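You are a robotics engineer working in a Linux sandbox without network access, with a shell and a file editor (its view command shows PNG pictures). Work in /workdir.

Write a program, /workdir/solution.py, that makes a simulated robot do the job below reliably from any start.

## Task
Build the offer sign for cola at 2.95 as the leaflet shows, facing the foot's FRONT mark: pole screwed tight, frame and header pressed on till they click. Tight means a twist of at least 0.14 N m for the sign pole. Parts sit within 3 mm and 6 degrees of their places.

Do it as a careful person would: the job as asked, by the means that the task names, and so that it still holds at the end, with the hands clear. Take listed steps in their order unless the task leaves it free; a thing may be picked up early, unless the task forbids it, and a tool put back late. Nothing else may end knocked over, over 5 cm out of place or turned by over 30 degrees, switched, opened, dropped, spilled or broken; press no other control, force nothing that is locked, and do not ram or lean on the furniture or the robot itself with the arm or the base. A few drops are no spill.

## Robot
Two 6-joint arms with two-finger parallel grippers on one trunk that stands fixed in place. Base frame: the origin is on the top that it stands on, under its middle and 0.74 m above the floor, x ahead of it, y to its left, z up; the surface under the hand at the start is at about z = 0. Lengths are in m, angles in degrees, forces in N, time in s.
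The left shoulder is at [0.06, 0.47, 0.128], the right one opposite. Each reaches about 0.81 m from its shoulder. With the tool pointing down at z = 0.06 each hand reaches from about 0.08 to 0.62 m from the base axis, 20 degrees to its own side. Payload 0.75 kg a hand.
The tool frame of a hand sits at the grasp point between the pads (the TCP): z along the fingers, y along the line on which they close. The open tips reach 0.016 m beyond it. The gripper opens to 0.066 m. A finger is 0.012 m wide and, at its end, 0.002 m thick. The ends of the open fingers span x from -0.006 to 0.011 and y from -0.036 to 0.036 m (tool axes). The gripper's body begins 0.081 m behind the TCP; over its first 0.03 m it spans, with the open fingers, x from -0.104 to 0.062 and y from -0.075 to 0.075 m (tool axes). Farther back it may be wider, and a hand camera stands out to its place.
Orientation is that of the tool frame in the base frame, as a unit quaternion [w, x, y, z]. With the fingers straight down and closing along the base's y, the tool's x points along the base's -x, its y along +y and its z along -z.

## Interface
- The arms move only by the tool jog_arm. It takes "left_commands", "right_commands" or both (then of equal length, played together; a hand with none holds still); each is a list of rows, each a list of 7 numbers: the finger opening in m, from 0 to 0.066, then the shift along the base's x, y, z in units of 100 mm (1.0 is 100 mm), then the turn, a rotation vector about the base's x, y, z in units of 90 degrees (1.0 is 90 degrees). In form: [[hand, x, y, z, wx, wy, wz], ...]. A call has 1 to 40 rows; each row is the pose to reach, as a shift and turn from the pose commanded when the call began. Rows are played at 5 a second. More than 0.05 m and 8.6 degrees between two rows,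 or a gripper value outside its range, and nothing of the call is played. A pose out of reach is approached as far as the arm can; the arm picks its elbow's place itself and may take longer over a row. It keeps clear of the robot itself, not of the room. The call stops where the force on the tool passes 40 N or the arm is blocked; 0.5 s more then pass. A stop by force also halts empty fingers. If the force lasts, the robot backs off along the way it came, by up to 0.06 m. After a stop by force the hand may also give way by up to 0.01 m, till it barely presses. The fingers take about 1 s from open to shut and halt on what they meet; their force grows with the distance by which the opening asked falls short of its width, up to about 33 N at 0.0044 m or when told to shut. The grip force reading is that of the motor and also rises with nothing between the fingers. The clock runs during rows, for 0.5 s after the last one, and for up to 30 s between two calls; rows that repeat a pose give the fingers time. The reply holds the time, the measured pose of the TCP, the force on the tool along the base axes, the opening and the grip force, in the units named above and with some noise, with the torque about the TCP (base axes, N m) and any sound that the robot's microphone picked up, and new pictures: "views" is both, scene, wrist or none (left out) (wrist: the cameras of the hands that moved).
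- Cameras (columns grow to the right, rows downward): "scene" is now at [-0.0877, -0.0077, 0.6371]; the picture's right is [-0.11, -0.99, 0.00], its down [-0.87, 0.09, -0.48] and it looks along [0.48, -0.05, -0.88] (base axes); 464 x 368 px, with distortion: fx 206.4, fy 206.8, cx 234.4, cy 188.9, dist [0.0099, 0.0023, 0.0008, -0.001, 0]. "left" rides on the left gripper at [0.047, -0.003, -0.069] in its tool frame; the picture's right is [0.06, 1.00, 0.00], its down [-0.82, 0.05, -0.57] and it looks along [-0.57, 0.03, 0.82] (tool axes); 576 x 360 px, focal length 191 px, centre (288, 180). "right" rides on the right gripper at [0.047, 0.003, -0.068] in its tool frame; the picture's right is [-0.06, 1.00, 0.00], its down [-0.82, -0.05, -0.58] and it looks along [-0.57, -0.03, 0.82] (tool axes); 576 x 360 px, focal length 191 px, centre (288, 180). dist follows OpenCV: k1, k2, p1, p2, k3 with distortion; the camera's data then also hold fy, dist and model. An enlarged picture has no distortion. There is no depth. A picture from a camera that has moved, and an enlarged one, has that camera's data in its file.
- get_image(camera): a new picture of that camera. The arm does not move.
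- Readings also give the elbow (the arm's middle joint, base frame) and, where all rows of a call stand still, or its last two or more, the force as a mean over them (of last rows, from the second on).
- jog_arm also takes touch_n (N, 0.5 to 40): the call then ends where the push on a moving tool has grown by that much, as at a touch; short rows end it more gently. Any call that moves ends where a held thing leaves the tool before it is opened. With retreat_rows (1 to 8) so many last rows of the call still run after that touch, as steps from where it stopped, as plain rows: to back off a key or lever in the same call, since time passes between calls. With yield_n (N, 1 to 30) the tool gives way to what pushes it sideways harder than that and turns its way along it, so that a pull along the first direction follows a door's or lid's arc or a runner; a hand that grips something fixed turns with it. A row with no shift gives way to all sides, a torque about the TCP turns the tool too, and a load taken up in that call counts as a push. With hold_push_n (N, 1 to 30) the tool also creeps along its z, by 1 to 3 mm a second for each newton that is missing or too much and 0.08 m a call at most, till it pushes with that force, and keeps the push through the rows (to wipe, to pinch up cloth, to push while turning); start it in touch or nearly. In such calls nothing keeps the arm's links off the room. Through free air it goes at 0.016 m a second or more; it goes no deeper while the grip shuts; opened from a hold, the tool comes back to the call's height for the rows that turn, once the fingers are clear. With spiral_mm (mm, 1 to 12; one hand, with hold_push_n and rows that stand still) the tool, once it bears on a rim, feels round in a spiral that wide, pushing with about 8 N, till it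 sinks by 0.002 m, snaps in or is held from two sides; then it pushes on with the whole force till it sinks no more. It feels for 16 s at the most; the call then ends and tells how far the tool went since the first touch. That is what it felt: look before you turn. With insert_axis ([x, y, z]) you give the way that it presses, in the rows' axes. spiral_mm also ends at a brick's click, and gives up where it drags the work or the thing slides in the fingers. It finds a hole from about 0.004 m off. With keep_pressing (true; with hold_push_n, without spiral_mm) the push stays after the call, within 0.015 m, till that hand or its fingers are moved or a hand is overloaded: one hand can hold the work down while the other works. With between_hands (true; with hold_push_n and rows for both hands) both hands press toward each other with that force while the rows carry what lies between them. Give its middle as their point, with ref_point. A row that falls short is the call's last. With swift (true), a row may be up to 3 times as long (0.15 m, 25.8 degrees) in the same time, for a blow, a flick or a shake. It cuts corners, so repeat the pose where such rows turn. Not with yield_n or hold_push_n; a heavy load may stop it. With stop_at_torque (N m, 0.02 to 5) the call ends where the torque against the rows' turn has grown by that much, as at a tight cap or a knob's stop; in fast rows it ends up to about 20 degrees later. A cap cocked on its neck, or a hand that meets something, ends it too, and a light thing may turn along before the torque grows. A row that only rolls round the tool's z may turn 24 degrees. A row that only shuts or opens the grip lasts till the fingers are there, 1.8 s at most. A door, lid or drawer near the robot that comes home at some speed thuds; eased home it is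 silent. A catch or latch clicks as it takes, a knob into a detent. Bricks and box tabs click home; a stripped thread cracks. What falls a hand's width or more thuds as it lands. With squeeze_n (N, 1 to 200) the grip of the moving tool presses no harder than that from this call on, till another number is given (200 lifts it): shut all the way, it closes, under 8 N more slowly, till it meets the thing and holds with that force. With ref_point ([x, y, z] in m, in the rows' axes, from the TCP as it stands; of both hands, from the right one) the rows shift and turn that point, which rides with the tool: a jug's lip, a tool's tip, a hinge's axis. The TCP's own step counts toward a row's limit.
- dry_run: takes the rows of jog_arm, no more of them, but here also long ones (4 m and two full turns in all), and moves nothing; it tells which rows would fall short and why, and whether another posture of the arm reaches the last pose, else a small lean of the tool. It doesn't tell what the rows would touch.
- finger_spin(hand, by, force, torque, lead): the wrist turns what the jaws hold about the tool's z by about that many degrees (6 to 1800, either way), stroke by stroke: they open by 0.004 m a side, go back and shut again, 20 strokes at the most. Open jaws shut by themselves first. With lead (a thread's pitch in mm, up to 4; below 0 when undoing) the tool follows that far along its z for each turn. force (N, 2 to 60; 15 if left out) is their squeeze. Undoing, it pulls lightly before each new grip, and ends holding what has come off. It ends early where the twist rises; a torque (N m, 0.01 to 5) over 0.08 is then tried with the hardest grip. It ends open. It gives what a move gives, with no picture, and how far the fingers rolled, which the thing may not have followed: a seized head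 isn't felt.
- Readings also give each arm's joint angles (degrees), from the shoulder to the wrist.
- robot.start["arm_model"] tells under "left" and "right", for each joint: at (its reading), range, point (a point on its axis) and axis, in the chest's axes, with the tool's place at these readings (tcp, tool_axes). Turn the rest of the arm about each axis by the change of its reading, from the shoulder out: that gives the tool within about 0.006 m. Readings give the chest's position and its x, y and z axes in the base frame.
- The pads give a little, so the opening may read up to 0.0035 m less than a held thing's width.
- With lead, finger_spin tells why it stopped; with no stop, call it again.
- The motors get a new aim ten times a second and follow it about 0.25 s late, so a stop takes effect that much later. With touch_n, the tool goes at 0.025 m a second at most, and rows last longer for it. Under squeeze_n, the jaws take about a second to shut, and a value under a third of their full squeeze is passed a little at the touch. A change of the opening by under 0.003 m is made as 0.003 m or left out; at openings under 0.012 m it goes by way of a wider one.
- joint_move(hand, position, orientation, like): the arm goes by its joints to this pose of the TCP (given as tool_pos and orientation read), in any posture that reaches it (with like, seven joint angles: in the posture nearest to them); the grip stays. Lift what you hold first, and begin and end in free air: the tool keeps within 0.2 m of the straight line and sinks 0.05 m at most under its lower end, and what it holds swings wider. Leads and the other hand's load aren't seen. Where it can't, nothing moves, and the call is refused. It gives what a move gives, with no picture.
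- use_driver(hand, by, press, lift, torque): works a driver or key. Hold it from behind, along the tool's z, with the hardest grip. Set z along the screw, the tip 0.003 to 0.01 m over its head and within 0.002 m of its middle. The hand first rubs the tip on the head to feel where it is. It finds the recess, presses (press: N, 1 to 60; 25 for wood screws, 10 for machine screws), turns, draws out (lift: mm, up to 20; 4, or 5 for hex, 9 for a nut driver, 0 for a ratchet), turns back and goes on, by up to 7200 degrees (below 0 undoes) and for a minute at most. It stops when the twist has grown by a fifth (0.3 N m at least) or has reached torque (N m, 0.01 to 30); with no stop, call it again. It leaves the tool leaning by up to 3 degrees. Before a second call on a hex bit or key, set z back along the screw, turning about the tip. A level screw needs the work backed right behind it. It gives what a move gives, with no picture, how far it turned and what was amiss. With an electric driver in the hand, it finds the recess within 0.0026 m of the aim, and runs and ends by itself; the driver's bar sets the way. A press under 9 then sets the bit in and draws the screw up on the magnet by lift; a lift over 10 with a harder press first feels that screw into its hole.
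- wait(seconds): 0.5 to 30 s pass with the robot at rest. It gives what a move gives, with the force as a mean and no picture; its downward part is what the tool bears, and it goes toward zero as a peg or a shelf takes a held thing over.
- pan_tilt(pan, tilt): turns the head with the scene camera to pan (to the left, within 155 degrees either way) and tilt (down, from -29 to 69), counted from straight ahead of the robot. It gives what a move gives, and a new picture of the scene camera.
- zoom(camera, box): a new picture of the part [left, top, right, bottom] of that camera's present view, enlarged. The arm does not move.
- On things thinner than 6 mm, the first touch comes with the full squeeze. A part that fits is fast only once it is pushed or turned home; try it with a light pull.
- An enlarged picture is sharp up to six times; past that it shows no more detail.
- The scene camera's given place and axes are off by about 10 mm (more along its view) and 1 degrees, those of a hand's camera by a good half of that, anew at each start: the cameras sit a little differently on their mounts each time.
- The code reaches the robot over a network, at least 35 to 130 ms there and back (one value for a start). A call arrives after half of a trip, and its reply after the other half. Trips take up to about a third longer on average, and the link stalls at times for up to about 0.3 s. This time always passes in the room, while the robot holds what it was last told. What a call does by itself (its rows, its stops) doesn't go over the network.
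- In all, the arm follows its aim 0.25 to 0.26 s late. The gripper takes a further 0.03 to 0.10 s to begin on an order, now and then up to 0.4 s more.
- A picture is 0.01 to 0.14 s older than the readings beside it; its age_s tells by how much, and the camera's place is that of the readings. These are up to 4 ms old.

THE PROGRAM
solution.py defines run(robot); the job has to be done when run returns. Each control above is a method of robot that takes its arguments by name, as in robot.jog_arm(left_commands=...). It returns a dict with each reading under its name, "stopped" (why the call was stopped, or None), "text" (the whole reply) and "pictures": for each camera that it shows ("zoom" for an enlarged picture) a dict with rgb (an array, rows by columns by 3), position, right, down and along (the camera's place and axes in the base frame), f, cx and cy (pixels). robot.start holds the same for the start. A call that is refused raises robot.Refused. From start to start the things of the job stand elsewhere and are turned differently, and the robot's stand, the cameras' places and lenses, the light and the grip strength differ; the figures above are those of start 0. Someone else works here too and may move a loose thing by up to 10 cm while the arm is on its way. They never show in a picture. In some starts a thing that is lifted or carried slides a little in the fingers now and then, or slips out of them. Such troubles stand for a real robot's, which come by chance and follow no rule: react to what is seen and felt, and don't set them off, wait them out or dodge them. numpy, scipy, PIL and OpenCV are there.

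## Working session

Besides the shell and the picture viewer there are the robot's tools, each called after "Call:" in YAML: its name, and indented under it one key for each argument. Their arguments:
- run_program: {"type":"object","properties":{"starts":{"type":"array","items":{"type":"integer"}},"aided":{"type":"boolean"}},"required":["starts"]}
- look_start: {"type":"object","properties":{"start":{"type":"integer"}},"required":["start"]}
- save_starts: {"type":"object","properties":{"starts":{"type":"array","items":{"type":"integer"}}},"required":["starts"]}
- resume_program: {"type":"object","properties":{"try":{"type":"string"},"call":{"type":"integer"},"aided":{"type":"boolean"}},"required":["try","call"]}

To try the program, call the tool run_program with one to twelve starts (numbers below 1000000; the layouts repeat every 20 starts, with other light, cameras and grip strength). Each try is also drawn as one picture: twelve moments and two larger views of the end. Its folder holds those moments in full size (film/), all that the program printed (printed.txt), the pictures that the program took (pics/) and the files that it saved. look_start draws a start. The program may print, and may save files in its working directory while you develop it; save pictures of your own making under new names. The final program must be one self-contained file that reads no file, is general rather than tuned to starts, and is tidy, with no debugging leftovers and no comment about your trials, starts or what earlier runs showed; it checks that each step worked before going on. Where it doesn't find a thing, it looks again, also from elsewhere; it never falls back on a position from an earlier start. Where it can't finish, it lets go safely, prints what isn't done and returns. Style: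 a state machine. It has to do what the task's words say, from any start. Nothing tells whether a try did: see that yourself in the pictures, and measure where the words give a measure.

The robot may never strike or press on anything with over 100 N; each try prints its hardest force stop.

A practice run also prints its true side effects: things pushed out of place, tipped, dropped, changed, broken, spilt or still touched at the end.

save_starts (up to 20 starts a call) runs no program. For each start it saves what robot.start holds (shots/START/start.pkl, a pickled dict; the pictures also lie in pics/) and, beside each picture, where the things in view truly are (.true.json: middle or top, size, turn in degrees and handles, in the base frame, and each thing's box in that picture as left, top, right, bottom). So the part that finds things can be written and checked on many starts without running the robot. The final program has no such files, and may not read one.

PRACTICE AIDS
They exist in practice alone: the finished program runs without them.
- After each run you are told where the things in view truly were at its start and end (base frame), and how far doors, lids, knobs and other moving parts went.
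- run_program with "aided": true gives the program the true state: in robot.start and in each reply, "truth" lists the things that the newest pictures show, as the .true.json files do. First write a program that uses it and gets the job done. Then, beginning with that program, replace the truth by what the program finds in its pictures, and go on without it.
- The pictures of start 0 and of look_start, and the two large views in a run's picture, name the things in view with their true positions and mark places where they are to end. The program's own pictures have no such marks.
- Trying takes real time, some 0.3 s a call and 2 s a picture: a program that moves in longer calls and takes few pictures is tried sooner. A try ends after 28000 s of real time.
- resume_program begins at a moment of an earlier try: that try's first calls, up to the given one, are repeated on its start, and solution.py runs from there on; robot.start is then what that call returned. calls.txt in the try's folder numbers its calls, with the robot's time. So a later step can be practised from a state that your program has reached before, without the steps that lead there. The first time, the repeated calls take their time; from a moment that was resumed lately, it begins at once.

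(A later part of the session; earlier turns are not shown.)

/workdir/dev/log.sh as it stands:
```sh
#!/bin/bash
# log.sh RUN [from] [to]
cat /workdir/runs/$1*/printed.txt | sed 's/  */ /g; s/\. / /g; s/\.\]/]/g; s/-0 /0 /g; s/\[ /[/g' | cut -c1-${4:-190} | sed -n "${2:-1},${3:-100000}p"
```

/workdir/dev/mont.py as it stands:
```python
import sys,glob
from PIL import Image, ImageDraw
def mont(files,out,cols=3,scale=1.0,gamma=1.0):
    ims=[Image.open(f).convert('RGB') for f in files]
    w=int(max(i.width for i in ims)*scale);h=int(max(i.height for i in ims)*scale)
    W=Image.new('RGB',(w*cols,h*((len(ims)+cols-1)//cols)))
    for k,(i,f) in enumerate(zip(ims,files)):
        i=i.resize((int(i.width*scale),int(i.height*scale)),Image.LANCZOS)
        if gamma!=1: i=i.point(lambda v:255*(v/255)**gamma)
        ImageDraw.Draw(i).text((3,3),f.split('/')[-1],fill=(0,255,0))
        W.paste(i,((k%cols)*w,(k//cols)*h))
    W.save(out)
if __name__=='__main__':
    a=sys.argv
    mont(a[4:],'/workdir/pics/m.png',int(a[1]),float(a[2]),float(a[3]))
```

Call:
run_program:
  starts: [112,114,117,118,119,100,102,106]

```text
start 112: the program ran to its end; ended at 925 s after 526 calls; force stops 0; side effects: none; picture: runs/033_start112/film.png
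truly, at the start (base frame, m): sign foot middle [0.181, -0.011, 0.016], turned -36.0 degrees; cola tile middle [0.183, -0.216, 0.043], turned -101.0 degrees; number two tile middle [0.112, -0.296, 0.043], turned -101.0 degrees; number nine tile middle [0.062, -0.265, 0.043], turned -101.0 degrees; number five tile middle [0.131, -0.194, 0.043], turned -101.0 degrees; sign pole middle [0.035, 0.12, 0.013], turned 129.0 degrees; price frame middle [0.241, 0.212, 0.008], turned 102.0 degrees; sign header middle [0.339, 0.235, 0.019], turned -92.0 degrees; leaflet middle [0.496, -0.012, 0.133], turned -97.0 degrees; tea tile middle [0.168, -0.294, 0.043], turned -101.0 degrees; number seven tile middle [0.121, -0.245, 0.043], turned -101.0 degrees; tile holder middle [0.121, -0.245, 0.011], turned -101.0 degrees; number three tile middle [0.073, -0.206, 0.043], turned -101.0 degrees
truly, at the end (base frame, m): sign foot middle [0.181, -0.011, 0.016], turned -36.0 degrees; cola tile middle [0.132, 0.025, 0.131], turned -36.0 degrees; number two tile middle [0.177, -0.008, 0.131], turned -35.0 degrees; number nine tile middle [0.213, -0.033, 0.131], turned -36.0 degrees; number five tile middle [0.244, -0.056, 0.131], turned -36.0 degrees; sign pole middle [0.181, -0.011, 0.055], turned 52.0 degrees; price frame middle [0.181, -0.011, 0.123], turned -36.0 degrees; sign header middle [0.181, -0.011, 0.176], turned -36.0 degrees; tea tile middle [0.167, -0.3, 0.043], turned -100.0 degrees; number seven tile middle [0.12, -0.25, 0.043], turned -100.0 degrees; tile holder middle [0.12, -0.25, 0.011], turned -100.0 degrees; number three tile middle [0.071, -0.211, 0.043], turned -100.0 degrees
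ve left: [-1.6  0.2 -8.7] [-1.2 -0.5 -6.1] [-1.2  0.2 -0.4] [ 0.1 -0.1 -1.2  0.4  0.3  0.1]
    #496 arrive left: [-2.1  0.6 -0. ] [ 0.1  0.3  1.  -0.  -0.1  0.2]
    #499 left sees foot: q 0.93 off [-0.2 -0.7  3.2 -0.3  0.   0.1] chi 3 
    #499 left sees frame: q 0.18 off [ 0.4  0.3  0.5 -0.2  0.2  0.2] chi 2 REJECTED
    #499 left sees header: q 0.88 off [ 0.5  0.4  1.  -0.1 -0.9  0.1] chi 5 
    #502 right sees foot: q 0.00 off [0. 0. 0. 0. 0. 0.] chi 0 REJECTED
    #502 right sees frame: q 0.98 off [-0.4 -0.5  0.5  0.1 -0.2  0.1] chi 3 
    #502 right sees header: q 0.77 off [ 0.3 -0.1  1.   0.3  0.5 -0.2] chi 2 
      frame on foot [-0.1 -0.2  0.8  0.1 -0.1  0.5]
    #502 MISPLACED [ 0.5  1.3 15.2  0.4  0.2  0. ] in hand [ 0.9 -0.9 -2.7  1.4  0.1  0.1]
      there? True [0.5 1.3 0.2 0.4 0.2 0. ]
    #505 arrive left: [-1.   0.1  0.9] [ 0.5  0.5 -0.2] [ 0.6 -0.4  1.  -0.  -0.2 -0.1]
    #506 push -6: off [ 0.7  1.   1.4 -0.1 -0.2 -0.1] F [0.6, -3.2, 13.9]
    #509 left sees foot: q 0.94 off [ 0.1 -0.3  1.2 -0.1 -0.  -0.1] chi 1 
    #509 left sees frame: q 0.67 off [ 0.4  0.5  0.3 -0.3  0.2  0.1] chi 2 
    #509 left sees header: q 0.84 off [-0.  -0.4 -0.5 -0.6 -0.3 -0. ] chi 2 
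    #512 right sees foot: q 0.00 off [0. 0. 0. 0. 0. 0.] chi 0 REJECTED
    #512 right sees frame: q 1.00 off [-1.1 -0.7 -0.1  0.  -0.1  0.2] chi 4 
    #512 right sees header: q 0.91 off [-0.4  0.3  0.4  0.2  0.3  0. ] chi 0 
      frame on foot [-0.1 -0.1  0.8  0.1 -0.1  0.7]
    #512 MISPLACED [-0.1  0.1  1.1 -0.1 -0.1 -0.2] in hand [ 1.  -0.7 -3.3  1.1  0.1  0.1]
== press header #512 t=897.4 cpu=96 
    #514 push -12: off [-0.2  0.9  0.8 -0.2 -0.3 -0.1] F [2.3, -8.4, 19.2]
    #515 jog_arm t=903.9 stopped=None | heard: snap
    #515 push -17: off [ 0.7  1.1  0.2 -0.2 -0.3 -0.1] F [3.4, -10.1, 18.4]
== check header #518 t=909.2 cpu=96 
    #521 left sees foot: q 0.86 off [ 0.8  1.  -2.   0.3  0.1  0.4] chi 2 
    #521 left sees frame: q 0.42 off [ 0.3  0.4  0.5 -0.2  0.2 -0.4] chi 3 REJECTED
    #521 left sees header: q 0.97 off [-0.1 -0.2 -1.9 -0.1 -0.3 -0.4] chi 1 
    #524 right sees foot: q 0.00 off [0. 0. 0. 0. 0. 0.] chi 0 REJECTED
    #524 right sees frame: q 1.05 off [-0.5 -0.1 -0.   0.1 -0.  -0.2] chi 1 
    #524 right sees header: q 0.89 off [ 0.5 -0.1  1.   0.1  0.1 -0. ] chi 1 
      frame on foot [-0.1 -0.1  0.8  0.1 -0.1  0.4]
    #524 MISPLACED [ 0.3  0.   0.2  0.   0.  -0.1]  [ 0.3  0.   0.2  0.   0.  -0.1]
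== finish  #524 t=912.4 cpu=98 
The sign is built.

start 114: the program ran to its end; ended at 930 s after 533 calls; force stops 0; side effects: none; picture: runs/033_start114/film.png
truly, at the start (base frame, m): sign foot middle [0.215, 0.029, 0.016], turned -169.0 degrees; cola tile middle [0.282, -0.186, 0.043], turned -102.0 degrees; number two tile middle [0.209, -0.265, 0.043], turned -102.0 degrees; number nine tile middle [0.16, -0.231, 0.043], turned -102.0 degrees; number five tile middle [0.231, -0.163, 0.043], turned -102.0 degrees; sign pole middle [0.239, 0.198, 0.013], turned -96.0 degrees; price frame middle [0.241, 0.368, 0.008], turned -113.0 degrees; sign header middle [0.358, 0.271, 0.019], turned -84.0 degrees; leaflet middle [0.498, 0.02, 0.133], turned -89.0 degrees; number seven tile middle [0.22, -0.214, 0.043], turned -102.0 degrees; tea tile middle [0.265, -0.264, 0.043], turned -102.0 degrees; number three tile middle [0.173, -0.173, 0.043], turned -102.0 degrees; tile holder middle [0.22, -0.214, 0.011], turned -102.0 degrees
truly, at the end (base frame, m): sign foot middle [0.209, 0.038, 0.016], turned -175.0 degrees; cola tile middle [0.269, 0.044, 0.131], turned -175.0 degrees; number two tile middle [0.214, 0.039, 0.131], turned -175.0 degrees; number nine tile middle [0.17, 0.034, 0.131], turned -175.0 degrees; number five tile middle [0.133, 0.031, 0.131], turned -175.0 degrees; sign pole middle [0.209, 0.038, 0.055], turned 67.0 degrees; price frame middle [0.209, 0.038, 0.123], turned -175.0 degrees; sign header middle [0.209, 0.038, 0.176], turned -175.0 degrees; tea tile middle [0.258, -0.271, 0.043], turned -102.0 degrees; number seven tile middle [0.212, -0.22, 0.043], turned -102.0 degrees; tile holder middle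 [0.212, -0.22, 0.011], turned -102.0 degrees; number three tile middle [0.165, -0.179, 0.043], turned -102.0 degrees
  -2.3] [ 0.3 -1.2 -0. ] [ 1.3 -0.7 -0.7] [ 0.8 -0.7  0.3] [ 1.  -0.5  0.2] [-1.5 -0.2  0.1  0.1  0.  -0.1]
    #505 arrive left: [-0.4 -0.6 -0.1] [ 0.1 -0.9 -2.2] [1.  0.4 3.9] [-1.3  0.   0. ] [ 0.9 -0.6  0.5] [ 0.6 -1.1 -0.8] [ 1.1  0.6 -2.8 -0.1 -0.3  0.1]
    #508 left sees foot: q 0.99 off [-0.1  0.1 -1.2  0.  -0.1  0.1] chi 1 
    #508 left sees frame: q 0.95 off [-0.  -0.5 -0.1  0.3 -0.  -0.1] chi 2 
    #508 left sees header: q 0.86 off [ 0.5  0.  -6.  -0.1  0.1 -0. ] chi 19 
    #511 right sees foot: q 0.00 off [0. 0. 0. 0. 0. 0.] chi 0 REJECTED
    #511 right sees frame: q 0.85 off [-0.1  0.3 -0.3  0.2 -0.   0. ] chi 2 
    #511 right sees header: q 1.11 off [-1.1 -0.1 -4.1  0.2 -0.2  0.1] chi 11 
      frame on foot [ 0.1 -0.1  0.8 -0.1 -0.   0.3]
    #511 MISPLACED [ 1.8 -0.4  6.8  0.1  0.   0.1] in hand [ 2.4  0.1  5.7 -0.3 -0.5 -0.1]
      there? True [ 1.8 -0.4 -8.2  0.1  0.   0.1]
    #513 arrive left: [-0.7 -0.6  0.4] [ 0.2  0.2 -2.1 -0.1 -0.2 -0. ]
    #514 push -6: off [-0.3  0.7  0.8 -0.2  0.1 -0. ] F [1.9, -4.2, 11.2]
    #517 left sees foot: q 0.99 off [ 0.4  0.5 -2.   0.1 -0.1  0. ] chi 3 
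    #517 left sees frame: q 0.95 off [-0.  -0.  -0.   0.  -0.  -0.2] chi 0 
    #517 left sees header: q 0.87 off [-0.1 -0.2 -0.4  0.   0.6  0. ] chi 2 
    #520 right sees foot: q 0.00 off [0. 0. 0. 0. 0. 0.] chi 0 REJECTED
    #520 right sees frame: q 0.88 off [-0.1  0.3  0.1  0.1  0.   0.1] chi 0 
    #520 right sees header: q 1.11 off [ 0.1  0.4  0.1  0.  -0.4  0. ] chi 1 
      frame on foot [ 0.1 -0.1  0.8 -0.1 -0.   0.1]
    #520 MISPLACED [ 0.3 -0.5  1.3  0.3 -0.   0.1] in hand [ 2.4  0.1  6.4 -0.4 -0.7 -0.1]
== press header #520 t=909.0 cpu=101 
    #522 jog_arm t=913.7 stopped=None | heard: snap
    #522 push -12: off [-0.1  0.9  0.6 -0.2 -0.2  0. ] F [0.2, -1.1, 14.5]
== check header #525 t=918.0 cpu=101 
    #528 left sees foot: q 0.87 off [-0.  -0.4 -0.7 -0.  -0.1 -0.1] chi 0 
    #528 left sees frame: q 0.92 off [ 0.  -0.1 -0.1  0.1 -0.   0. ] chi 0 
    #528 left sees header: q 0.97 off [-0.4  0.2  0.6 -0.6  0.4 -0.2] chi 2 
    #531 right sees foot: q 0.00 off [0. 0. 0. 0. 0. 0.] chi 0 REJECTED
    #531 right sees frame: q 0.88 off [ 0.2 -0.1  0.1  0.1  0.   0.1] chi 0 
    #531 right sees header: q 1.14 off [-0.   0.5 -0.3 -0.  -0.1  0.1] chi 1 
      frame on foot [ 0.1 -0.1  0.8 -0.1 -0.   0.2]
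    #531 MISPLACED [-0.  -0.2  0.4  0.3 -0.  -0.1]  [-0.  -0.2  0.4  0.3 -0.  -0.1]
== finish  #531 t=921.3 cpu=103 
The sign is built.

start 117: the program ran to its end; ended at 842 s after 500 calls; force stops 0; side effects: none; picture: runs/033_start117/film.png
truly, at the start (base frame, m): sign foot middle [0.264, -0.149, 0.016], turned -12.0 degrees; cola tile middle [0.362, -0.343, 0.043], turned -113.0 degrees; number two tile middle [0.276, -0.407, 0.043], turned -113.0 degrees; number nine tile middle [0.234, -0.365, 0.043], turned -113.0 degrees; number five tile middle [0.316, -0.311, 0.043], turned -113.0 degrees; sign pole middle [0.189, 0.077, 0.013], turned -111.0 degrees; price frame middle [0.288, 0.179, 0.042], turned -104.0 degrees; sign header middle [0.399, 0.081, 0.019], turned -80.0 degrees; number seven tile middle [0.296, -0.359, 0.043], turned -113.0 degrees; tea tile middle [0.331, -0.417, 0.043], turned -113.0 degrees; number three tile middle [0.257, -0.31, 0.043], turned -113.0 degrees; tile holder middle [0.296, -0.359, 0.011], turned -113.0 degrees
truly, at the end (base frame, m): sign foot middle [0.264, -0.149, 0.016], turned -12.0 degrees; cola tile middle [0.205, -0.136, 0.131], turned -12.0 degrees; number two tile middle [0.258, -0.148, 0.131], turned -12.0 degrees; number nine tile middle [0.301, -0.157, 0.131], turned -12.0 degrees; number five tile middle [0.339, -0.165, 0.131], turned -12.0 degrees; sign pole middle [0.264, -0.149, 0.055], turned 170.0 degrees; price frame middle [0.264, -0.149, 0.123], turned -12.0 degrees; sign header middle [0.264, -0.149, 0.176], turned -12.0 degrees; tea tile middle [0.324, -0.419, 0.043], turned -113.0 degrees; number seven tile middle [0.289, -0.361, 0.043], turned -113.0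 degrees; tile holder middle [0.289, -0.361, 0.011], turned -113.0 degrees; number three tile middle [0.25, -0.312, 0.043], turned -113.0 degrees
0. ]
    #466 MISPLACED [-0.5 -5.4 52.8 -2.7  0.3 -0.7] in hand [ 0.1 -0.5 -1.2  0.9 -0.2  0.3]
    #469 arrive right: [ 1.  -0.9 -0.1] [ 0.7 -1.1  0.3] [ 0.5 -0.4  1.  -0.  -0.1 -0.3]
    #473 arrive right: [-0.1 -0.7  0.8] [ 1.3 -0.7 -0. ] [-1.2 -0.2 -0.1] [-0.3 -0.3  0.2  0.1 -0.1  0.2]
    #476 right sees foot: q 0.98 off [ 0.4 -0.1  1.   0.  -0.  -0.2] chi 1 
    #476 right sees frame: q 0.00 off [0. 0. 0. 0. 0. 0.] chi 0 REJECTED
    #476 right sees header: q 0.94 off [-0.2  0.  -1.1  0.1  0.5 -0. ] chi 1 
    #479 left sees foot: q 0.00 off [0. 0. 0. 0. 0. 0.] chi 0 REJECTED
    #479 left sees frame: q 0.78 off [-0.1  0.2  0.1 -0.1 -0.   0.1] chi 1 
    #479 left sees header: q 0.76 off [-0.3  0.2  0.1 -0.  -0.4 -0.3] chi 1 
      frame on foot [-0.1 -0.1  0.8  0.1 -0.   0.1]
    #479 MISPLACED [-1.1 -0.5 13.8  0.1  0.  -0.1] in hand [ 0.4 -0.5 -1.   0.8 -0.3  0.3]
      there? True [-1.1 -0.5 -1.2  0.1  0.  -0.1]
    #480 arrive right: [-0.2 -0.   0.1 -0.   0.  -0.1]
    #481 push -6: off [ 0.1 -1.   1.  -0.1  0.  -0.2] F [1.1, -0.1, 16.7]
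    #484 right sees foot: q 0.98 off [-0.6 -0.5  0.6 -0.   0.  -0.2] chi 1 
    #484 right sees frame: q 0.00 off [0. 0. 0. 0. 0. 0.] chi 0 REJECTED
    #484 right sees header: q 0.94 off [-0.2  0.  -0.9  0.1  0.5  0. ] chi 1 
    #487 left sees foot: q 0.00 off [0. 0. 0. 0. 0. 0.] chi 0 REJECTED
    #487 left sees frame: q 0.75 off [-0.3  0.3 -0.3 -0.1 -0.   0.2] chi 3 
    #487 left sees header: q 1.07 off [-0.2 -0.2 -0.1 -0.1 -0.3 -0.2] chi 1 
      frame on foot [-0.1 -0.1  0.8  0.1 -0.   0.4]
    #487 MISPLACED [ 0.3 -0.8  0.8  0.1  0.1 -0.5] in hand [ 0.6 -0.5 -0.7  0.8 -0.3  0.3]
== press header #487 t=821.3 cpu=100 
    #489 jog_arm t=825.6 stopped=None | heard: snap
    #489 push -12: off [-0.3 -1.1  0.1 -0.2 -0.2 -0.3] F [1.7, -1.1, 20.8]
== check header #492 t=830.2 cpu=100 
    #495 right sees foot: q 0.80 off [-0.   0.4  0.9  0.1 -0.  -0.3] chi 1 
    #495 right sees frame: q 0.00 off [0. 0. 0. 0. 0. 0.] chi 0 REJECTED
    #495 right sees header: q 0.97 off [ 0.4 -1.  -0.5  0.5  0.2 -0.2] chi 2 
    #498 left sees foot: q 0.00 off [0. 0. 0. 0. 0. 0.] chi 0 REJECTED
    #498 left sees frame: q 0.80 off [ 0.8  0.3 -0.  -0.1 -0.   0.4] chi 2 
    #498 left sees header: q 1.12 off [ 0.  -0.4  0.7  0.   0.   0.2] chi 1 
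      frame on foot [-0.1 -0.1  0.8  0.  -0.   0.6]
    #498 MISPLACED [ 0.1 -0.4  0.3  0.2  0.1 -0.4]  [ 0.1 -0.4  0.3  0.2  0.1 -0.4]
== finish  #498 t=833.2 cpu=101 
The sign is built.

start 118: the program ran to its end; ended at 388 s after 169 calls; force stops 0; side effects: none; picture: runs/033_start118/film.png
truly, at the start (base frame, m): sign foot middle [0.159, 0.061, 0.016], turned -104.0 degrees; cola tile middle [0.281, -0.11, 0.043], turned -96.0 degrees; number two tile middle [0.216, -0.196, 0.043], turned -96.0 degrees; number nine tile middle [0.164, -0.168, 0.043], turned -96.0 degrees; number five tile middle [0.227, -0.092, 0.043], turned -96.0 degrees; sign pole middle [0.079, 0.208, 0.013], turned 4.0 degrees; price frame middle [0.214, 0.342, 0.042], turned -86.0 degrees; sign header middle [0.293, 0.189, 0.019], turned -86.0 degrees; number seven tile middle [0.222, -0.144, 0.043], turned -96.0 degrees; tea tile middle [0.272, -0.19, 0.043], turned -96.0 degrees; number three tile middle [0.17, -0.109, 0.043], turned -96.0 degrees; tile holder middle [0.222, -0.144, 0.011], turned -96.0 degrees; leaflet middle [0.532, -0.06, 0.133], turned -91.0 degrees
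truly, at the end (base frame, m): sign foot middle [0.159, 0.061, 0.016], turned -104.0 degrees; cola tile middle [0.281, -0.11, 0.043], turned -96.0 degrees; number two tile middle [0.216, -0.196, 0.043], turned -96.0 degrees; number nine tile middle [0.164, -0.168, 0.043], turned -96.0 degrees; number five tile middle [0.227, -0.092, 0.043], turned -96.0 degrees; sign pole middle [0.1, 0.097, 0.02], turned -116.0 degrees; price frame middle [0.214, 0.342, 0.042], turned -86.0 degrees; sign header middle [0.293, 0.189, 0.019], turned -86.0 degrees; tea tile middle [0.272, -0.19, 0.043], turned -96.0 degrees; number seven tile middle [0.222, -0.144, 0.043], turned -96.0 degrees; tile holder middle [0.222, -0.144, 0.011], turned -96.0 degrees
ined pole by scene: best 0.48 next 0.34 at [127.7  86.6  16.2] z [-0.9  0.5 -0.1]
== pick pole #131 t=278.6 cpu=74 left pad [ 0.  0. 44.] z [ 0.9  0.  -0.5] x [-0.5  0.  -0.9] open 42
    #134 left sees pole: q 0.44 off [ 0.1  0.2 -1.   0.1 -0.2  0.2] chi 0 
    examined pole by left: best 0.42 next 0.31 at [121.7  77.6  16.5] z [-0.8  0.5 -0.1]
    #137 left sees pole: q 0.32 off [-0.3  0.6  0.9 -0.1 -0.   0.1] chi 1 REJECTED
Setback in pick: the pole is not where it was.
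== recover pole #137 t=296.7 cpu=77 
== survey pole #139 t=305.8 cpu=78 
    #141 scene sees pole: q 0.48 off [0.  0.1 0.5 0.  0.  0.1] chi 0 
    examined pole by scene: best 0.48 next 0.34 at [128.4  86.1  16.4] z [-0.9  0.5 -0.1]
== pick pole #141 t=305.8 cpu=82 left pad [ 0.  0. 44.] z [ 0.9  0.  -0.5] x [-0.5  0.  -0.9] open 42
    #144 left sees pole: q 0.45 off [ 0.1  0.1 -0.1  0.  -0.   0.1] chi 0 
    examined pole by left: best 0.45 next 0.39 at [121.8  77.2  15.8] z [-0.8  0.5 -0.1]
    #147 left sees pole: q 0.30 off [-0.7  0.7  1.1 -0.2 -0.1  0.1] chi 2 REJECTED
Setback in pick: the pole is not where it was.
== recover pole #147 t=323.9 cpu=85 
== survey pole #149 t=332.9 cpu=86 
    #151 scene sees pole: q 0.48 off [ 0.  -0.   0.4  0.   0.  -0. ] chi 0 
    examined pole by scene: best 0.47 next 0.35 at [128.3  86.2  16.2] z [-0.9  0.5 -0.1]
== pick pole #151 t=332.9 cpu=90 left pad [ 0.  0. 44.] z [ 0.9  0.  -0.5] x [-0.5  0.  -0.9] open 42
    #154 left sees pole: q 0.46 off [-0.1 -0.1 -0.4  0.1 -0.1 -0. ] chi 0 
    examined pole by left: best 0.45 next 0.34 at [121.6  77.   15.3] z [-0.8  0.5 -0.1]
    #157 left sees pole: q 0.32 off [-0.6  0.6  1.8 -0.2 -0.   0.1] chi 3 REJECTED
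Setback in pick: the pole is not where it was.
== recover pole #157 t=350.7 cpu=93 
== survey pole #159 t=359.7 cpu=93 
    #161 scene sees pole: q 0.48 off [0.1 0.  0.4 0.  0.  0.1] chi 0 
    examined pole by scene: best 0.48 next 0.35 at [128.4  86.   16.4] z [-0.9  0.5 -0.1]
== pick pole #161 t=359.7 cpu=98 left pad [ 0.  0. 44.] z [ 0.9  0.  -0.5] x [-0.5  0.  -0.9] open 42
    #164 left sees pole: q 0.43 off [ 2.3  0.6  2.1 -0.1 -0.5  2.8] chi 1 
    examined pole by left: best 0.39 next 0.38 at [118.   77.4  21.3] z [-0.8  0.6 -0.1]
    #167 left sees pole: q 0.30 off [ 0.3  0.1  1.3 -0.   0.   0.1] chi 1 REJECTED
Setback in pick: the pole is not where it was.
== give_up pole #167 t=378.4 cpu=102 
== finish pole #169 t=387.5 cpu=102 
Not done: pole, frame, cola, two, nine, five, header.

start 119: the program ran to its end; ended at 567 s after 303 calls; force stops 0; side effects: none; picture: runs/033_start119/film.png
truly, at the start (base frame, m): sign foot middle [0.314, -0.011, 0.016], turned 15.0 degrees; cola tile middle [0.413, -0.216, 0.043], turned -87.0 degrees; number two tile middle [0.362, -0.31, 0.043], turned -87.0 degrees; number nine tile middle [0.306, -0.291, 0.043], turned -87.0 degrees; number five tile middle [0.357, -0.206, 0.043], turned -87.0 degrees; sign pole middle [0.11, 0.105, 0.013], turned -52.0 degrees; price frame middle [0.156, 0.231, 0.008], turned -87.0 degrees; sign header middle [0.374, 0.184, 0.008], turned 87.0 degrees; number seven tile middle [0.36, -0.258, 0.043], turned -87.0 degrees; number three tile middle [0.303, -0.231, 0.043], turned -87.0 degrees; tea tile middle [0.416, -0.296, 0.043], turned -87.0 degrees; tile holder middle [0.36, -0.258, 0.011], turned -87.0 degrees; leaflet middle [0.59, 0.077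, 0.133], turned -94.0 degrees
truly, at the end (base frame, m): sign foot middle [0.313, -0.013, 0.016], turned 15.0 degrees; cola tile middle [0.143, 0.177, 0.002], turned 44.0 degrees; number two tile middle [0.36, -0.311, 0.043], turned -88.0 degrees; number nine tile middle [0.304, -0.291, 0.043], turned -88.0 degrees; number five tile middle [0.356, -0.207, 0.043], turned -88.0 degrees; sign pole middle [0.313, -0.013, 0.055], turned -176.0 degrees; price frame middle [0.313, -0.013, 0.123], turned 15.0 degrees; sign header middle [0.374, 0.184, 0.008], turned 87.0 degrees; tea tile middle [0.414, -0.297, 0.043], turned -88.0 degrees; number seven tile middle [0.358, -0.259, 0.043], turned -88.0 degrees; number three tile middle [0.302, -0.231, 0.043], turned -88.0 degrees; tile holder middle [0.358, -0.259, 0.011], turned -88.0 degrees
ight sees cola: q 0.85 off [ 0.2 -0.2 -0.6  0.1  0.  -0.1] chi 0 
      there? True [ 0.1 -0.3 -0.7 -0.3  0.1 -0. ]
    #269 right shut on 2.9 force 33.4
    #272 right sees cola: q 0.87 off [-0.5  1.5  0.3  1.4  0.4  0.1] chi 1 
== mount cola #272 t=490.2 cpu=73 right pad [-0.3  0.  60.9] z [ 0.3  0.  -1. ] x [ 1.  -0.   0.3] open 24
    #278 right sees foot: q 1.17 off [ 2.1  0.3 -1.1 -0.2 -0.1  0.2] chi 0 
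    #278 right sees frame: q 0.96 off [-0.1 -0.1 -0.1  0.1 -0.  -0. ] chi 0 
    #278 right sees cola: q 0.89 off [-0.7 -0.2  0.2 -0.3  0.8 -0. ] chi 0 
    #281 left sees foot: q 0.00 off [0. 0. 0. 0. 0. 0.] chi 0 REJECTED
    #281 left sees frame: q 0.88 off [-0.9 -1.  -0.2 -0.1 -0.1 -0.1] chi 1 
    #281 left sees cola: q 0.89 off [ 0.6 -0.7  1.7  0.1  0.  -0. ] chi 1 
      frame on foot [-0.1 -0.   0.7  0.1 -0.  -0.2]
    #281 MISPLACED [ 1.1  5.6 98.9  1.7 -0.3  0.6] in hand [ 0.1  0.4 -1.2 -0.4 -0.3 -0.1]
    #286 arrive right: [ 1.4 -0.8 -5.6] [ 1.4 -0.1 -3.5] [ 2.   0.  -2.1] [ 0.8 -0.8 -1.5] [-0.2 -0.4  0.2  0.2 -0.1  0.1]
    #293 jog_arm t=536.8 stopped=stopped in row 9 (right hand): the held thing left the tool; the commanded pose is now the measured one | 
Setback in mount: the right arm was stopped.
== recover cola #293 t=536.8 cpu=75 
== survey cola #298 t=551.8 cpu=75 
    #303 scene sees cola: q 0.83 off [-0.  -0.  -5.4 -0.4  0.2 -0. ] chi 11 
    examined cola by scene: best 0.83 next 0.83 at [175.4 206.7  -3.5] z [-0.7 -0.7  0. ]
Setback in choose: there is no way to bring the cola to its place.
== recover cola #303 t=551.8 cpu=95 
== survey cola #303 t=551.8 cpu=95 
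Setback in choose: there is no way to bring the cola to its place.
== recover cola #303 t=551.8 cpu=96 
== survey cola #303 t=551.8 cpu=96 
Setback in choose: there is no way to bring the cola to its place.
== recover cola #303 t=551.8 cpu=96 
== survey cola #303 t=551.8 cpu=96 
Setback in choose: there is no way to bring the cola to its place.
== recover cola #303 t=551.8 cpu=96 
== survey cola #303 t=551.8 cpu=96 
Setback in choose: there is no way to bring the cola to its place.
== recover cola #303 t=551.8 cpu=96 
== survey cola #303 t=551.8 cpu=96 
Setback in choose: there is no way to bring the cola to its place.
== recover cola #303 t=551.8 cpu=97 
== survey cola #303 t=551.8 cpu=97 
Setback in choose: there is no way to bring the cola to its place.
== give_up cola #303 t=551.8 cpu=97 
== finish cola #303 t=551.8 cpu=97 
Not done: cola, two, nine, five, header.

start 100: the program ran to its end; ended at 868 s after 529 calls; force stops 0; side effects: none; picture: runs/033_start100/film.png
truly, at the start (base frame, m): sign foot middle [0.262, -0.074, 0.016], turned 81.0 degrees; cola tile middle [0.312, -0.307, 0.043], turned -126.0 degrees; number two tile middle [0.214, -0.35, 0.043], turned -126.0 degrees; number nine tile middle [0.182, -0.3, 0.043], turned -126.0 degrees; number five tile middle [0.274, -0.265, 0.043], turned -126.0 degrees; sign pole middle [0.2, 0.124, 0.013], turned 146.0 degrees; price frame middle [0.327, 0.174, 0.008], turned -105.0 degrees; sign header middle [0.423, 0.104, 0.008], turned 91.0 degrees; number seven tile middle [0.244, -0.307, 0.043], turned -126.0 degrees; tea tile middle [0.265, -0.372, 0.043], turned -126.0 degrees; number three tile middle [0.216, -0.251, 0.043], turned -126.0 degrees; tile holder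 middle [0.244, -0.307, 0.011], turned -126.0 degrees; leaflet middle [0.615, -0.093, 0.133], turned -96.0 degrees
truly, at the end (base frame, m): sign foot middle [0.262, -0.073, 0.016], turned 81.0 degrees; cola tile middle [0.252, -0.132, 0.131], turned 81.0 degrees; number two tile middle [0.26, -0.078, 0.131], turned 81.0 degrees; number nine tile middle [0.267, -0.035, 0.131], turned 81.0 degrees; number five tile middle [0.274, 0.003, 0.131], turned 81.0 degrees; sign pole middle [0.262, -0.073, 0.055], turned 58.0 degrees; price frame middle [0.262, -0.073, 0.123], turned 81.0 degrees; sign header middle [0.262, -0.073, 0.176], turned 81.0 degrees; tea tile middle [0.26, -0.379, 0.043], turned -125.0 degrees; number seven tile middle [0.238, -0.314, 0.043], turned -126.0 degrees; tile holder middle [0.238, -0.314, 0.011], turned -126.0 degrees; number three tile middle [0.211, -0.258, 0.043], turned -126.0 degrees
 [-4.7  2.9 50.7 -0.7 -0.8  1.6] in hand [ 3.6  0.3 -2.  -0.1 -0.1  0.5]
    #500 arrive right: [ 1.5 -0.2  1.3] [ 0.6  0.7 -1.2] [ 0.3 -0.1  1.2 -0.   0.   0.2]
    #501 arrive right: [-0.2 -0.2  0.9 -0.1 -0.3 -0.4]
    #504 right sees foot: q 0.89 off [-1.4  0.5 -0.5 -0.   0.2  0. ] chi 1 
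    #504 right sees frame: q 0.00 off [0. 0. 0. 0. 0. 0.] chi 0 REJECTED
    #504 right sees header: q 0.86 off [ 0.4  1.3 -2.3  0.2 -0.   0.3] chi 6 
    #507 left sees foot: q 0.90 off [ 0.4 -0.1 -0.   0.  -0.1  0.1] chi 1 
    #507 left sees frame: q 0.86 off [ 0.2  0.2 -0.6  0.  -0.3 -0. ] chi 7 
    #507 left sees header: q 1.07 off [-0.1  0.3  0.3 -0.4 -0.3  0.1] chi 1 
      frame on foot [ 0.2 -0.3  0.7 -0.   0.1 -0.2]
    #507 MISPLACED [ 0.6 -1.8 15.1 -0.4 -0.3 -0.1] in hand [ 2.3  0.1 -1.   0.  -0.   0.2]
      there? False [ 0.6 -1.8  0.1 -0.4 -0.3 -0.1]
    #509 arrive right: [-0.2 -0.5  0.2] [-0.2 -0.1  0.4 -0.2 -0.2 -0. ]
    #512 right sees foot: q 0.98 off [ 0.1  0.9 -1.2  0.1  0.1 -0.1] chi 3 
    #512 right sees frame: q 0.00 off [0. 0. 0. 0. 0. 0.] chi 0 REJECTED
    #512 right sees header: q 0.89 off [ 0.2  0.9 -1.5  0.1 -0.   0.1] chi 2 
    #515 left sees foot: q 0.98 off [ 0.  0. -0.  0. -0.  0.] chi 0 
    #515 left sees frame: q 0.86 off [ 0.1  0.  -0.3 -0.  -0.1 -0. ] chi 2 
    #515 left sees header: q 1.07 off [-0.1  0.3  0.2 -0.3 -0.3  0. ] chi 1 
      frame on foot [ 0.2 -0.3  0.7 -0.   0.1 -0.2]
    #515 MISPLACED [-0.2 -0.1 14.5 -0.4 -0.1  0.1] in hand [ 1.4 -0.  -0.1  0.2 -0.1  0.1]
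      there? True [-0.2 -0.1 -0.5 -0.4 -0.1  0.1]
    #517 arrive right: [-0.5 -0.8  1. ] [-0.4 -0.4 -0.4 -0.1  0.1  0.2]
    #518 jog_arm t=850.6 stopped=None | heard: snap
    #518 push -6: off [ 0.4 -0.8  0.  -0.1  0.   0.2] F [1.2, 4.2, 13.5]
== press header #518 t=850.6 cpu=103 
== check header #521 t=855.6 cpu=103 
    #524 right sees foot: q 0.87 off [ 0.   0.2 -1.4 -0.   0.1 -0. ] chi 1 
    #524 right sees frame: q 0.80 off [-0.5 -0.   0.4 -0.  -0.3  0.2] chi 2 
    #524 right sees header: q 0.97 off [ 1.   0.4 -1.3 -0.1  0.5 -0.1] chi 4 
    #527 left sees foot: q 0.99 off [ 0.2  0.3  0.   0.  -0.   0. ] chi 0 
    #527 left sees frame: q 0.85 off [ 0.1 -0.3 -0.3  0.  -0.1 -0.1] chi 2 
    #527 left sees header: q 1.10 off [-0.  -0.2  0.7 -0.1 -0.5  0. ] chi 2 
      frame on foot [ 0.2 -0.2  0.8 -0.   0.1 -0. ]
    #527 MISPLACED [-0.1 -0.8 -0.  -0.   0.1 -0. ]  [-0.1 -0.8 -0.  -0.   0.1 -0. ]
== finish  #527 t=858.5 cpu=104 
The sign is built.

start 102: the program ran to its end; ended at 903 s after 505 calls; force stops 0; side effects: none; picture: runs/033_start102/film.png
truly, at the start (base frame, m): sign foot middle [0.125, 0.043, 0.016], turned 82.0 degrees; cola tile middle [0.313, -0.221, 0.043], turned -87.0 degrees; number two tile middle [0.263, -0.316, 0.043], turned -87.0 degrees; number nine tile middle [0.207, -0.297, 0.043], turned -87.0 degrees; number five tile middle [0.258, -0.212, 0.043], turned -87.0 degrees; sign pole middle [0.162, 0.198, 0.013], turned 3.0 degrees; price frame middle [0.246, 0.249, 0.042], turned -97.0 degrees; sign header middle [0.368, 0.247, 0.019], turned -97.0 degrees; tea tile middle [0.317, -0.301, 0.043], turned -87.0 degrees; number seven tile middle [0.26, -0.264, 0.043], turned -87.0 degrees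; leaflet middle [0.54, 0.053, 0.133], turned -91.0 degrees; tile holder middle [0.26, -0.264, 0.011], turned -87.0 degrees; number three tile middle [0.204, -0.237, 0.043], turned -87.0 degrees
truly, at the end (base frame, m): sign foot middle [0.121, 0.054, 0.016], turned 78.0 degrees; cola tile middle [0.109, -0.005, 0.131], turned 77.0 degrees; number two tile middle [0.12, 0.048, 0.131], turned 78.0 degrees; number nine tile middle [0.13, 0.091, 0.131], turned 77.0 degrees; number five tile middle [0.138, 0.129, 0.131], turned 78.0 degrees; sign pole middle [0.121, 0.054, 0.055], turned 161.0 degrees; price frame middle [0.121, 0.054, 0.123], turned 78.0 degrees; sign header middle [0.121, 0.054, 0.176], turned 77.0 degrees; tea tile middle [0.313, -0.308, 0.043], turned -87.0 degrees; number seven tile middle [0.256, -0.271, 0.043], turned -87.0 degrees; tile holder middle [0.256, -0.271, 0.011], turned -87.0 degrees; number three tile middle [0.2, -0.244, 0.043], turned -87.0 degrees
foot [ 0.1  0.   0.8 -0.   0.  -0.3]
    #473 MISPLACED [-6.1 -5.1 50.3 -0.8  0.9  1. ] in hand [ 0.5  0.2 -1.  -0.3 -0.3  0. ]
    #475 arrive left: [-1.1 -0.3  1.5] [ 0.  -0.1  0.8 -0.4  0.1 -0. ]
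    #478 arrive left: [-0.5 -0.5  0.9] [-0.   0.6  0.7] [ 0.   0.3 -0.7 -0.2  0.2 -0.1]
    #481 left sees foot: q 1.15 off [-0.1 -0.4  0.3 -0.1 -0.   0. ] chi 0 
    #481 left sees frame: q 0.00 off [0. 0. 0. 0. 0. 0.] chi 0 REJECTED
    #481 left sees header: q 0.92 off [ 0.1  0.9 -0.5 -0.2  0.   0.1] chi 1 
    #484 right sees foot: q 0.00 off [0. 0. 0. 0. 0. 0.] chi 0 REJECTED
    #484 right sees frame: q 0.95 off [-0.3  0.3 -0.   0.   0.1 -0. ] chi 1 
    #484 right sees header: q 0.95 off [-0.5 -0.7  0.2 -0.2 -0.  -0.1] chi 1 
      frame on foot [ 0.1 -0.   0.8 -0.   0.  -0.3]
    #484 MISPLACED [-0.1  0.5 13.  -0.2  0.1 -0.1] in hand [ 0.7  0.2 -1.  -0.2 -0.1 -0. ]
      there? True [-0.1  0.5 -2.  -0.2  0.1 -0.1]
    #485 arrive left: [ 0.4 -0.   0.  -0.1  0.1  0.2]
    #486 push -6: off [-0.3  0.7  0.9 -0.3 -0.1 -0.3] F [0.9, -1.8, 15.1]
    #489 left sees foot: q 1.16 off [-0.2  0.   0.3 -0.  -0.  -0.1] chi 0 
    #489 left sees frame: q 0.00 off [0. 0. 0. 0. 0. 0.] chi 0 REJECTED
    #489 left sees header: q 0.92 off [ 0.2  0.9 -0.5  0.1 -0.   0.2] chi 1 
    #492 right sees foot: q 0.00 off [0. 0. 0. 0. 0. 0.] chi 0 REJECTED
    #492 right sees frame: q 0.93 off [-0.   0.2  0.  -0.1  0.   0. ] chi 0 
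    #492 right sees header: q 1.11 off [-0.2 -0.4  0.3 -0.1  0.1  0.1] chi 0 
      frame on foot [ 0.1 -0.   0.8 -0.   0.  -0.4]
    #492 MISPLACED [-0.1  0.2  1.  -0.1  0.3 -0.1] in hand [ 0.5  0.3 -1.1 -0.3 -0.1 -0.2]
== press header #492 t=879.2 cpu=166 
    #494 jog_arm t=883.9 stopped=None | heard: snap
    #494 push -12: off [-0.   0.6 -0.  -0.2  0.1 -0.2] F [1.2, -10.5, 19.3]
== check header #497 t=889.3 cpu=166 
    #500 left sees foot: q 1.17 off [ 0.5 -0.   0.2 -0.  -0.1  0.1] chi 0 
    #500 left sees frame: q 0.74 off [ 0.4 -0.2  0.2  0.1  0.2 -0.1] chi 2 
    #500 left sees header: q 0.95 off [-0.6 -0.4  0.8 -0.8 -0.6  0.1] chi 5 
    #503 right sees foot: q 0.00 off [0. 0. 0. 0. 0. 0.] chi 0 REJECTED
    #503 right sees frame: q 0.93 off [-0.4  0.   0.   0.   0.   0.1] chi 0 
    #503 right sees header: q 1.15 off [ 0.1  0.3 -0.8  0.1  0.  -0.1] chi 1 
      frame on foot [ 0.1 -0.   0.8  0.   0.  -0.4]
    #503 MISPLACED [ 0.1  0.2  0.  -0.4  0.   0. ]  [ 0.1  0.2  0.  -0.4  0.   0. ]
== finish  #503 t=892.5 cpu=169 
The sign is built.

start 106: the program ran to its end; ended at 1191 s after 639 calls; force stops 0; side effects: none; picture: runs/033_start106/film.png
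truly, at the start (base frame, m): sign foot middle [0.19, -0.124, 0.016], turned -175.0 degrees; cola tile middle [0.339, -0.341, 0.043], turned -111.0 degrees; number two tile middle [0.255, -0.408, 0.043], turned -111.0 degrees; number nine tile middle [0.212, -0.368, 0.043], turned -111.0 degrees; number five tile middle [0.292, -0.31, 0.043], turned -111.0 degrees; sign pole middle [0.165, 0.037, 0.013], turned -152.0 degrees; price frame middle [0.358, 0.174, 0.042], turned -82.0 degrees; sign header middle [0.481, 0.058, 0.008], turned 73.0 degrees; tea tile middle [0.311, -0.416, 0.043], turned -111.0 degrees; number seven tile middle [0.274, -0.359, 0.043], turned -111.0 degrees; number three tile middle [0.233, -0.311, 0.043], turned -111.0 degrees; tile holder middle [0.274, -0.359, 0.011], turned -111.0 degrees
truly, at the end (base frame, m): sign foot middle [0.189, -0.126, 0.016], turned -176.0 degrees; cola tile middle [0.249, -0.121, 0.131], turned -175.0 degrees; number two tile middle [0.194, -0.126, 0.131], turned -175.0 degrees; number nine tile middle [0.15, -0.13, 0.131], turned -175.0 degrees; number five tile middle [0.112, -0.133, 0.131], turned -175.0 degrees; sign pole middle [0.189, -0.126, 0.055], turned 7.0 degrees; price frame middle [0.189, -0.126, 0.123], turned -175.0 degrees; sign header middle [0.189, -0.126, 0.176], turned -175.0 degrees; tea tile middle [0.304, -0.42, 0.043], turned -110.0 degrees; number seven tile middle [0.266, -0.363, 0.043], turned -111.0 degrees; tile holder middle [0.266, -0.364, 0.011], turned -111.0 degrees; number three tile middle [0.225, -0.316, 0.043], turned -111.0 degrees
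7  0.3 -2.4] [0.7 0.8 1.4] [-1.3 -1.2 -0.1] [-1.2 -0.8  1. ] [ 0.7  0.1 -1.1] [ 1.2  0.  -0.7 -0.2 -0.   0. ]
    #608 right sees foot: q 1.17 off [-0.6  0.5  1.1  0.1  0.  -0.1] chi 1 
    #608 right sees frame: q 0.58 off [ 0.  -0.2  0.1  0.1  0.   0.1] chi 1 
    #608 right sees header: q 0.84 off [-0.4  0.1 -0.7 -0.3  0.7  0.1] chi 2 
    #611 left sees foot: q 0.00 off [0. 0. 0. 0. 0. 0.] chi 0 REJECTED
    #611 left sees frame: q 0.88 off [-0.3  0.1 -0.2 -0.  -0.  -0.1] chi 5 
    #611 left sees header: q 0.66 off [-0.4 -0.6  0.8  0.2 -0.6 -0.1] chi 2 
      frame on foot [ 0.3 -0.1  0.7  0.2 -0.1  0.5]
    #611 MISPLACED [ 1.4  0.4 13.5  0.   0.  -0. ] in hand [ 3.6 -2.2 -5.4  3.   0.3  0.2]
      there? True [ 1.4  0.4 -1.5  0.   0.  -0. ]
    #618 arrive right: [-0.2 -0.9  0.3] [-1.1  0.2  0.3] [ 0.9 -0.6  0.2] [-0.3  1.3 -0.6] [-0.7  0.3  0.5] [ 1.6 -1.4  0.4] [-0.2  0.3  1.3  0.   0.1 -0. ]
    #619 push -6: off [-0.7 -2.2  1.4 -0.2  0.1  0.3] F [-1.1, -0.4, 18.4]
    #622 right sees foot: q 1.17 off [ 0.2 -0.2  0.8  0.  -0.  -0. ] chi 0 
    #622 right sees frame: q 0.90 off [ 0.  -0.   0.   0.   0.   0.3] chi 0 
    #622 right sees header: q 0.75 off [ 0.1  1.3 -0.2  0.4  0.5 -0.1] chi 36 
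    #625 left sees foot: q 0.00 off [0. 0. 0. 0. 0. 0.] chi 0 REJECTED
    #625 left sees frame: q 0.89 off [-0.1  0.6 -0.1  0.   0.  -0.1] chi 1 
    #625 left sees header: q 1.03 off [ 0.7  0.6  0.8 -0.  -0.4  0.1] chi 2 
      frame on foot [ 0.3 -0.1  0.7  0.2 -0.1  0.6]
    #625 MISPLACED [ 0.4  1.4  0.8 -0.4  0.1  0.1] in hand [ 2.5 -1.6 -5.   2.6  0.2  0.2]
== press header #625 t=1167.7 cpu=130 
    #627 push -12: off [-0.5 -1.8  0.6 -0.2 -0.1  0.1] F [1.1, 2.6, 19.5]
    #628 jog_arm t=1173.4 stopped=None | heard: snap
    #628 push -17: off [-1.  -2.1 -0.3 -0.2  0.   0.1] F [0.8, 5.7, 27.4]
== check header #631 t=1179.2 cpu=130 
    #634 right sees foot: q 1.16 off [ 0.1 -0.2  0.2  0.  -0.1 -0.1] chi 0 
    #634 right sees frame: q 0.90 off [-0.  -0.3  0.1  0.1  0.  -0.1] chi 1 
    #634 right sees header: q 0.97 off [ 0.5 -0.6  0.8 -0.4  0.6  0.3] chi 3 
    #637 left sees foot: q 0.00 off [0. 0. 0. 0. 0. 0.] chi 0 REJECTED
    #637 left sees frame: q 0.89 off [-0.1  0.8  0.1  0.   0.   0.1] chi 1 
    #637 left sees header: q 1.08 off [-0.5 -0.  -0.5  0.  -0.3  0.1] chi 2 
      frame on foot [ 0.2 -0.1  0.7  0.2 -0.1  0.5]
    #637 MISPLACED [0.4 0.5 0.1 0.4 0.2 0.3]  [0.4 0.5 0.1 0.4 0.2 0.3]
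== finish  #637 t=1182.4 cpu=132 
The sign is built.
```

```bash
cd /workdir && export OMP_NUM_THREADS=1 OPENBLAS_NUM_THREADS=1 && python3 dev/sum.py 033 | cut -c1-420; L=$(grep -n "held thing left" runs/033_start118/printed.txt | cut -d: -f1); dev/log.sh 033_start118 $((L-8)) $((L+8)) 170; python3 dev/mont.py 2 1 0.8 runs/033_start118/fit_131_scene_pole.jpg runs/033_start118/fit_134_left_pole.jpg runs/033_start119/fit_303_scene_cola.jpg runs/033_start118/fit_137_left_pole.jpg
```

```text
===== 033_start100 arrivals 38 tries 83 of 7: 0 
 pole#20l <#54 r:pole q0.58 [0.7 -0.9 0.7 -0.8 0 0 ] SLID1 from q 0.46> p0:z1/4N p-3:z0.3/7N 
 frame#131l HO p-6:z0.9/12N p-12:z1.4/16N p-17:z1.3/22N snap p-22:z0.4/21N 
 cola#212r p0:z0.5/1N p-3:z1/10N 
 two#268r p0:z2.1/2N p-3:z1/4N 
 nine#324r p0:z0.8/2N p-3:z0.4/3N 
 five#379r p0:z-1.6/3N p-3:z9.5/13N 
 header#451l HO snap p-6:z0/14N t=858.5 {The sign is built.}
===== 033_start102 arrivals 35 tries 78 of 7: 0 
 pole#22l HO p0:z-0.1/6N p-3:z0/5N 
 frame#161l p-6:z0.6/13N snap p-12:z0.4/20N 
 cola#218r p0:z0.3/1N p-3:z0.1/2N 
 two#273r p0:z0.8/2N p-3:z1.5/2N 
 nine#330r p0:z-0.2/2N p-3:z-0.1/8N 
 five#388r p0:z-2.3/2N p-3:z-0.2/7N 
 header#447l p-6:z0.9/15N snap p-12:z0/19N t=892.5 {The sign is built.}
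===== 033_start106 arrivals 40 tries 154 of 7: 8 
 pole#21l HO p0:z1.5/2N <#102 l:pole q0.75 [0.4 2 0.2 2.7 0 0 ] SLID1 from q 0.49> p-3:z-0.1/6N 
 frame#170l HO p-6:z0.4/13N snap p-12:z0.8/18N 
 cola#257r p0:z-2.3/2N p-3:z-0.5/10N 
 two#321r p0:z-0.9/2N p-3:z0/10N 
 nine#387r p0:z0.2/2N p-3:z0.1/11N 
 five#450r p0:z-0.6/2N p-3:z-0.5/11N 
 header#531l HO <#570 r:header q0.76 [-0.9 0.8 4.1 2.5 -0.1 -0.2] > p-6:z1.4/18N <#622 r:header q0.75 [0.1 1.3 -0.2 0.4 0.5 -0.1] > p-12:z0.6/20N snap p-17:z-0.3/27N t=1182.4 {The sign is built.}
===== 033_start112 arrivals 36 tries 109 of 7: 3 
 pole#20l p0:z0.1/3N p-3:z0/5N 
 frame#138l HO snap p-6:z-0.4/12N 
 cola#215r p0:z-3.3/1N p-3:z-0.2/2N 
 two#280r p0:z1.9/1N p-3:z2.8/-2N 
 nine#345r p0:z1.1/2N p-3:z-0.3/4N 
 five#404r p0:z-1.9/2N p-3:z0.6/2N 
 header#460l p-6:z1.4/14N p-12:z0.8/19N snap p-17:z0.2/18N t=912.4 {The sign is built.}
===== 033_start114 arrivals 35 tries 111 of 7: 2 
 pole#19l p0:z0/4N p-3:z-0.1/10N 
 frame#136l HO <#182 r:frame q0.75 [-0.4 -0.2 -3.8 0.1 0.9 1 ] SLID1 from q 0.64> p-6:z0.7/11N snap p-12:z1.1/17N 
 cola#224r p0:z1.3/2N p-3:z4.7/3N 
 two#288r p0:z0.3/2N p-3:z0.3/1N 
 nine#350r p0:z-1/2N p-3:z0/1N 
 five#408r p0:z-3.1/1N p-3:z-0.2/4N 
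 header#467l p-6:z0.8/11N snap p-12:z0.6/14N t=921.3 {The sign is built.}
===== 033_start117 arrivals 34 tries 77 of 7: 1 
 pole#23r <#59 l:pole q0.61 [0.8 -0.7 1.7 -0.3 -1.4 0 ] SLID1 from q 0.47> p0:z1.8/6N p-3:z0.6/11N 
 frame#134l HO p-6:z0.3/13N snap p-12:z0.8/20N 
 cola#209r p0:z0.5/2N p-3:z-0.2/6N 
 two#274r p0:z0.6/1N p-3:z0/10N 
 nine#329r p0:z0/2N p-3:z-0.2/9N 
 five#385r p0:z1/1N p-3:z0/6N 
 header#443r p-6:z1/17N snap p-12:z0.1/21N t=833.2 {The sign is built.}
===== 033_start118 arrivals 7 tries 14 of 7: 0 
 pole#20l thud {#38 jog_arm t=66.2 stopped=stopped in row 25 (left hand): the held thing left the tool; the commanded pose is } {Setback in mount: the left arm was stopped.} RECOVER#38 
 pole#43l HO {#101 jog_arm t=205.1 stopped=stopped in row 10 (right hand): the held thing left the tool; the commanded pose } {Setback in mount: the right arm was stopped.} RECOVER#101 
 pole#108l {Setback in pick: the pole is not where it was.} RECOVER#114 
 pole#118l {Setback in pick: the pole is not where it was.} RECOVER#127 
 pole#131l {Setback in pick: the pole is not where it was.} RECOVER#137 
 pole#141l {Setback in pick: the pole is not where it was.} RECOVER#147 
 pole#151l {Setback in pick: the pole is not where it was.} RECOVER#157 
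 pole#161l {Setback in pick: the pole is not where it was.} GIVE_UP#167 t=387.5 {Not done: pole, frame, cola, two, nine, five, header.}
===== 033_start119 arrivals 19 tries 52 of 7: 0 
 pole#23l {#41 jog_arm t=67.8 stopped=stopped in row 7 (left hand): the held thing left the tool; the commanded pose is n} {Setback in pick: the left arm was stopped.} RECOVER#41 
 pole#49l p0:z0.2/2N p-3:z-0.1/5N 
 frame#175l HO p-6:z1/13N p-12:z1.4/17N p-17:z1.4/22N snap p-22:z0.4/28N 
 cola#254r {#293 jog_arm t=536.8 stopped=stopped in row 9 (right hand): the held thing left the tool; the commanded pose i} {Setback in mount: the right arm was stopped.} RECOVER#293 {Setback in choose: there is no way to bring the cola to its place.} RECOVER#303 {Setback in choose: there is no way to bring the cola to its place.} RECOVER#303 {Setback in choose: there is no way to bring the cola to its place.} RECOVEbash: 27
66: arithmetic syntax error in expression (error token is "66")
```

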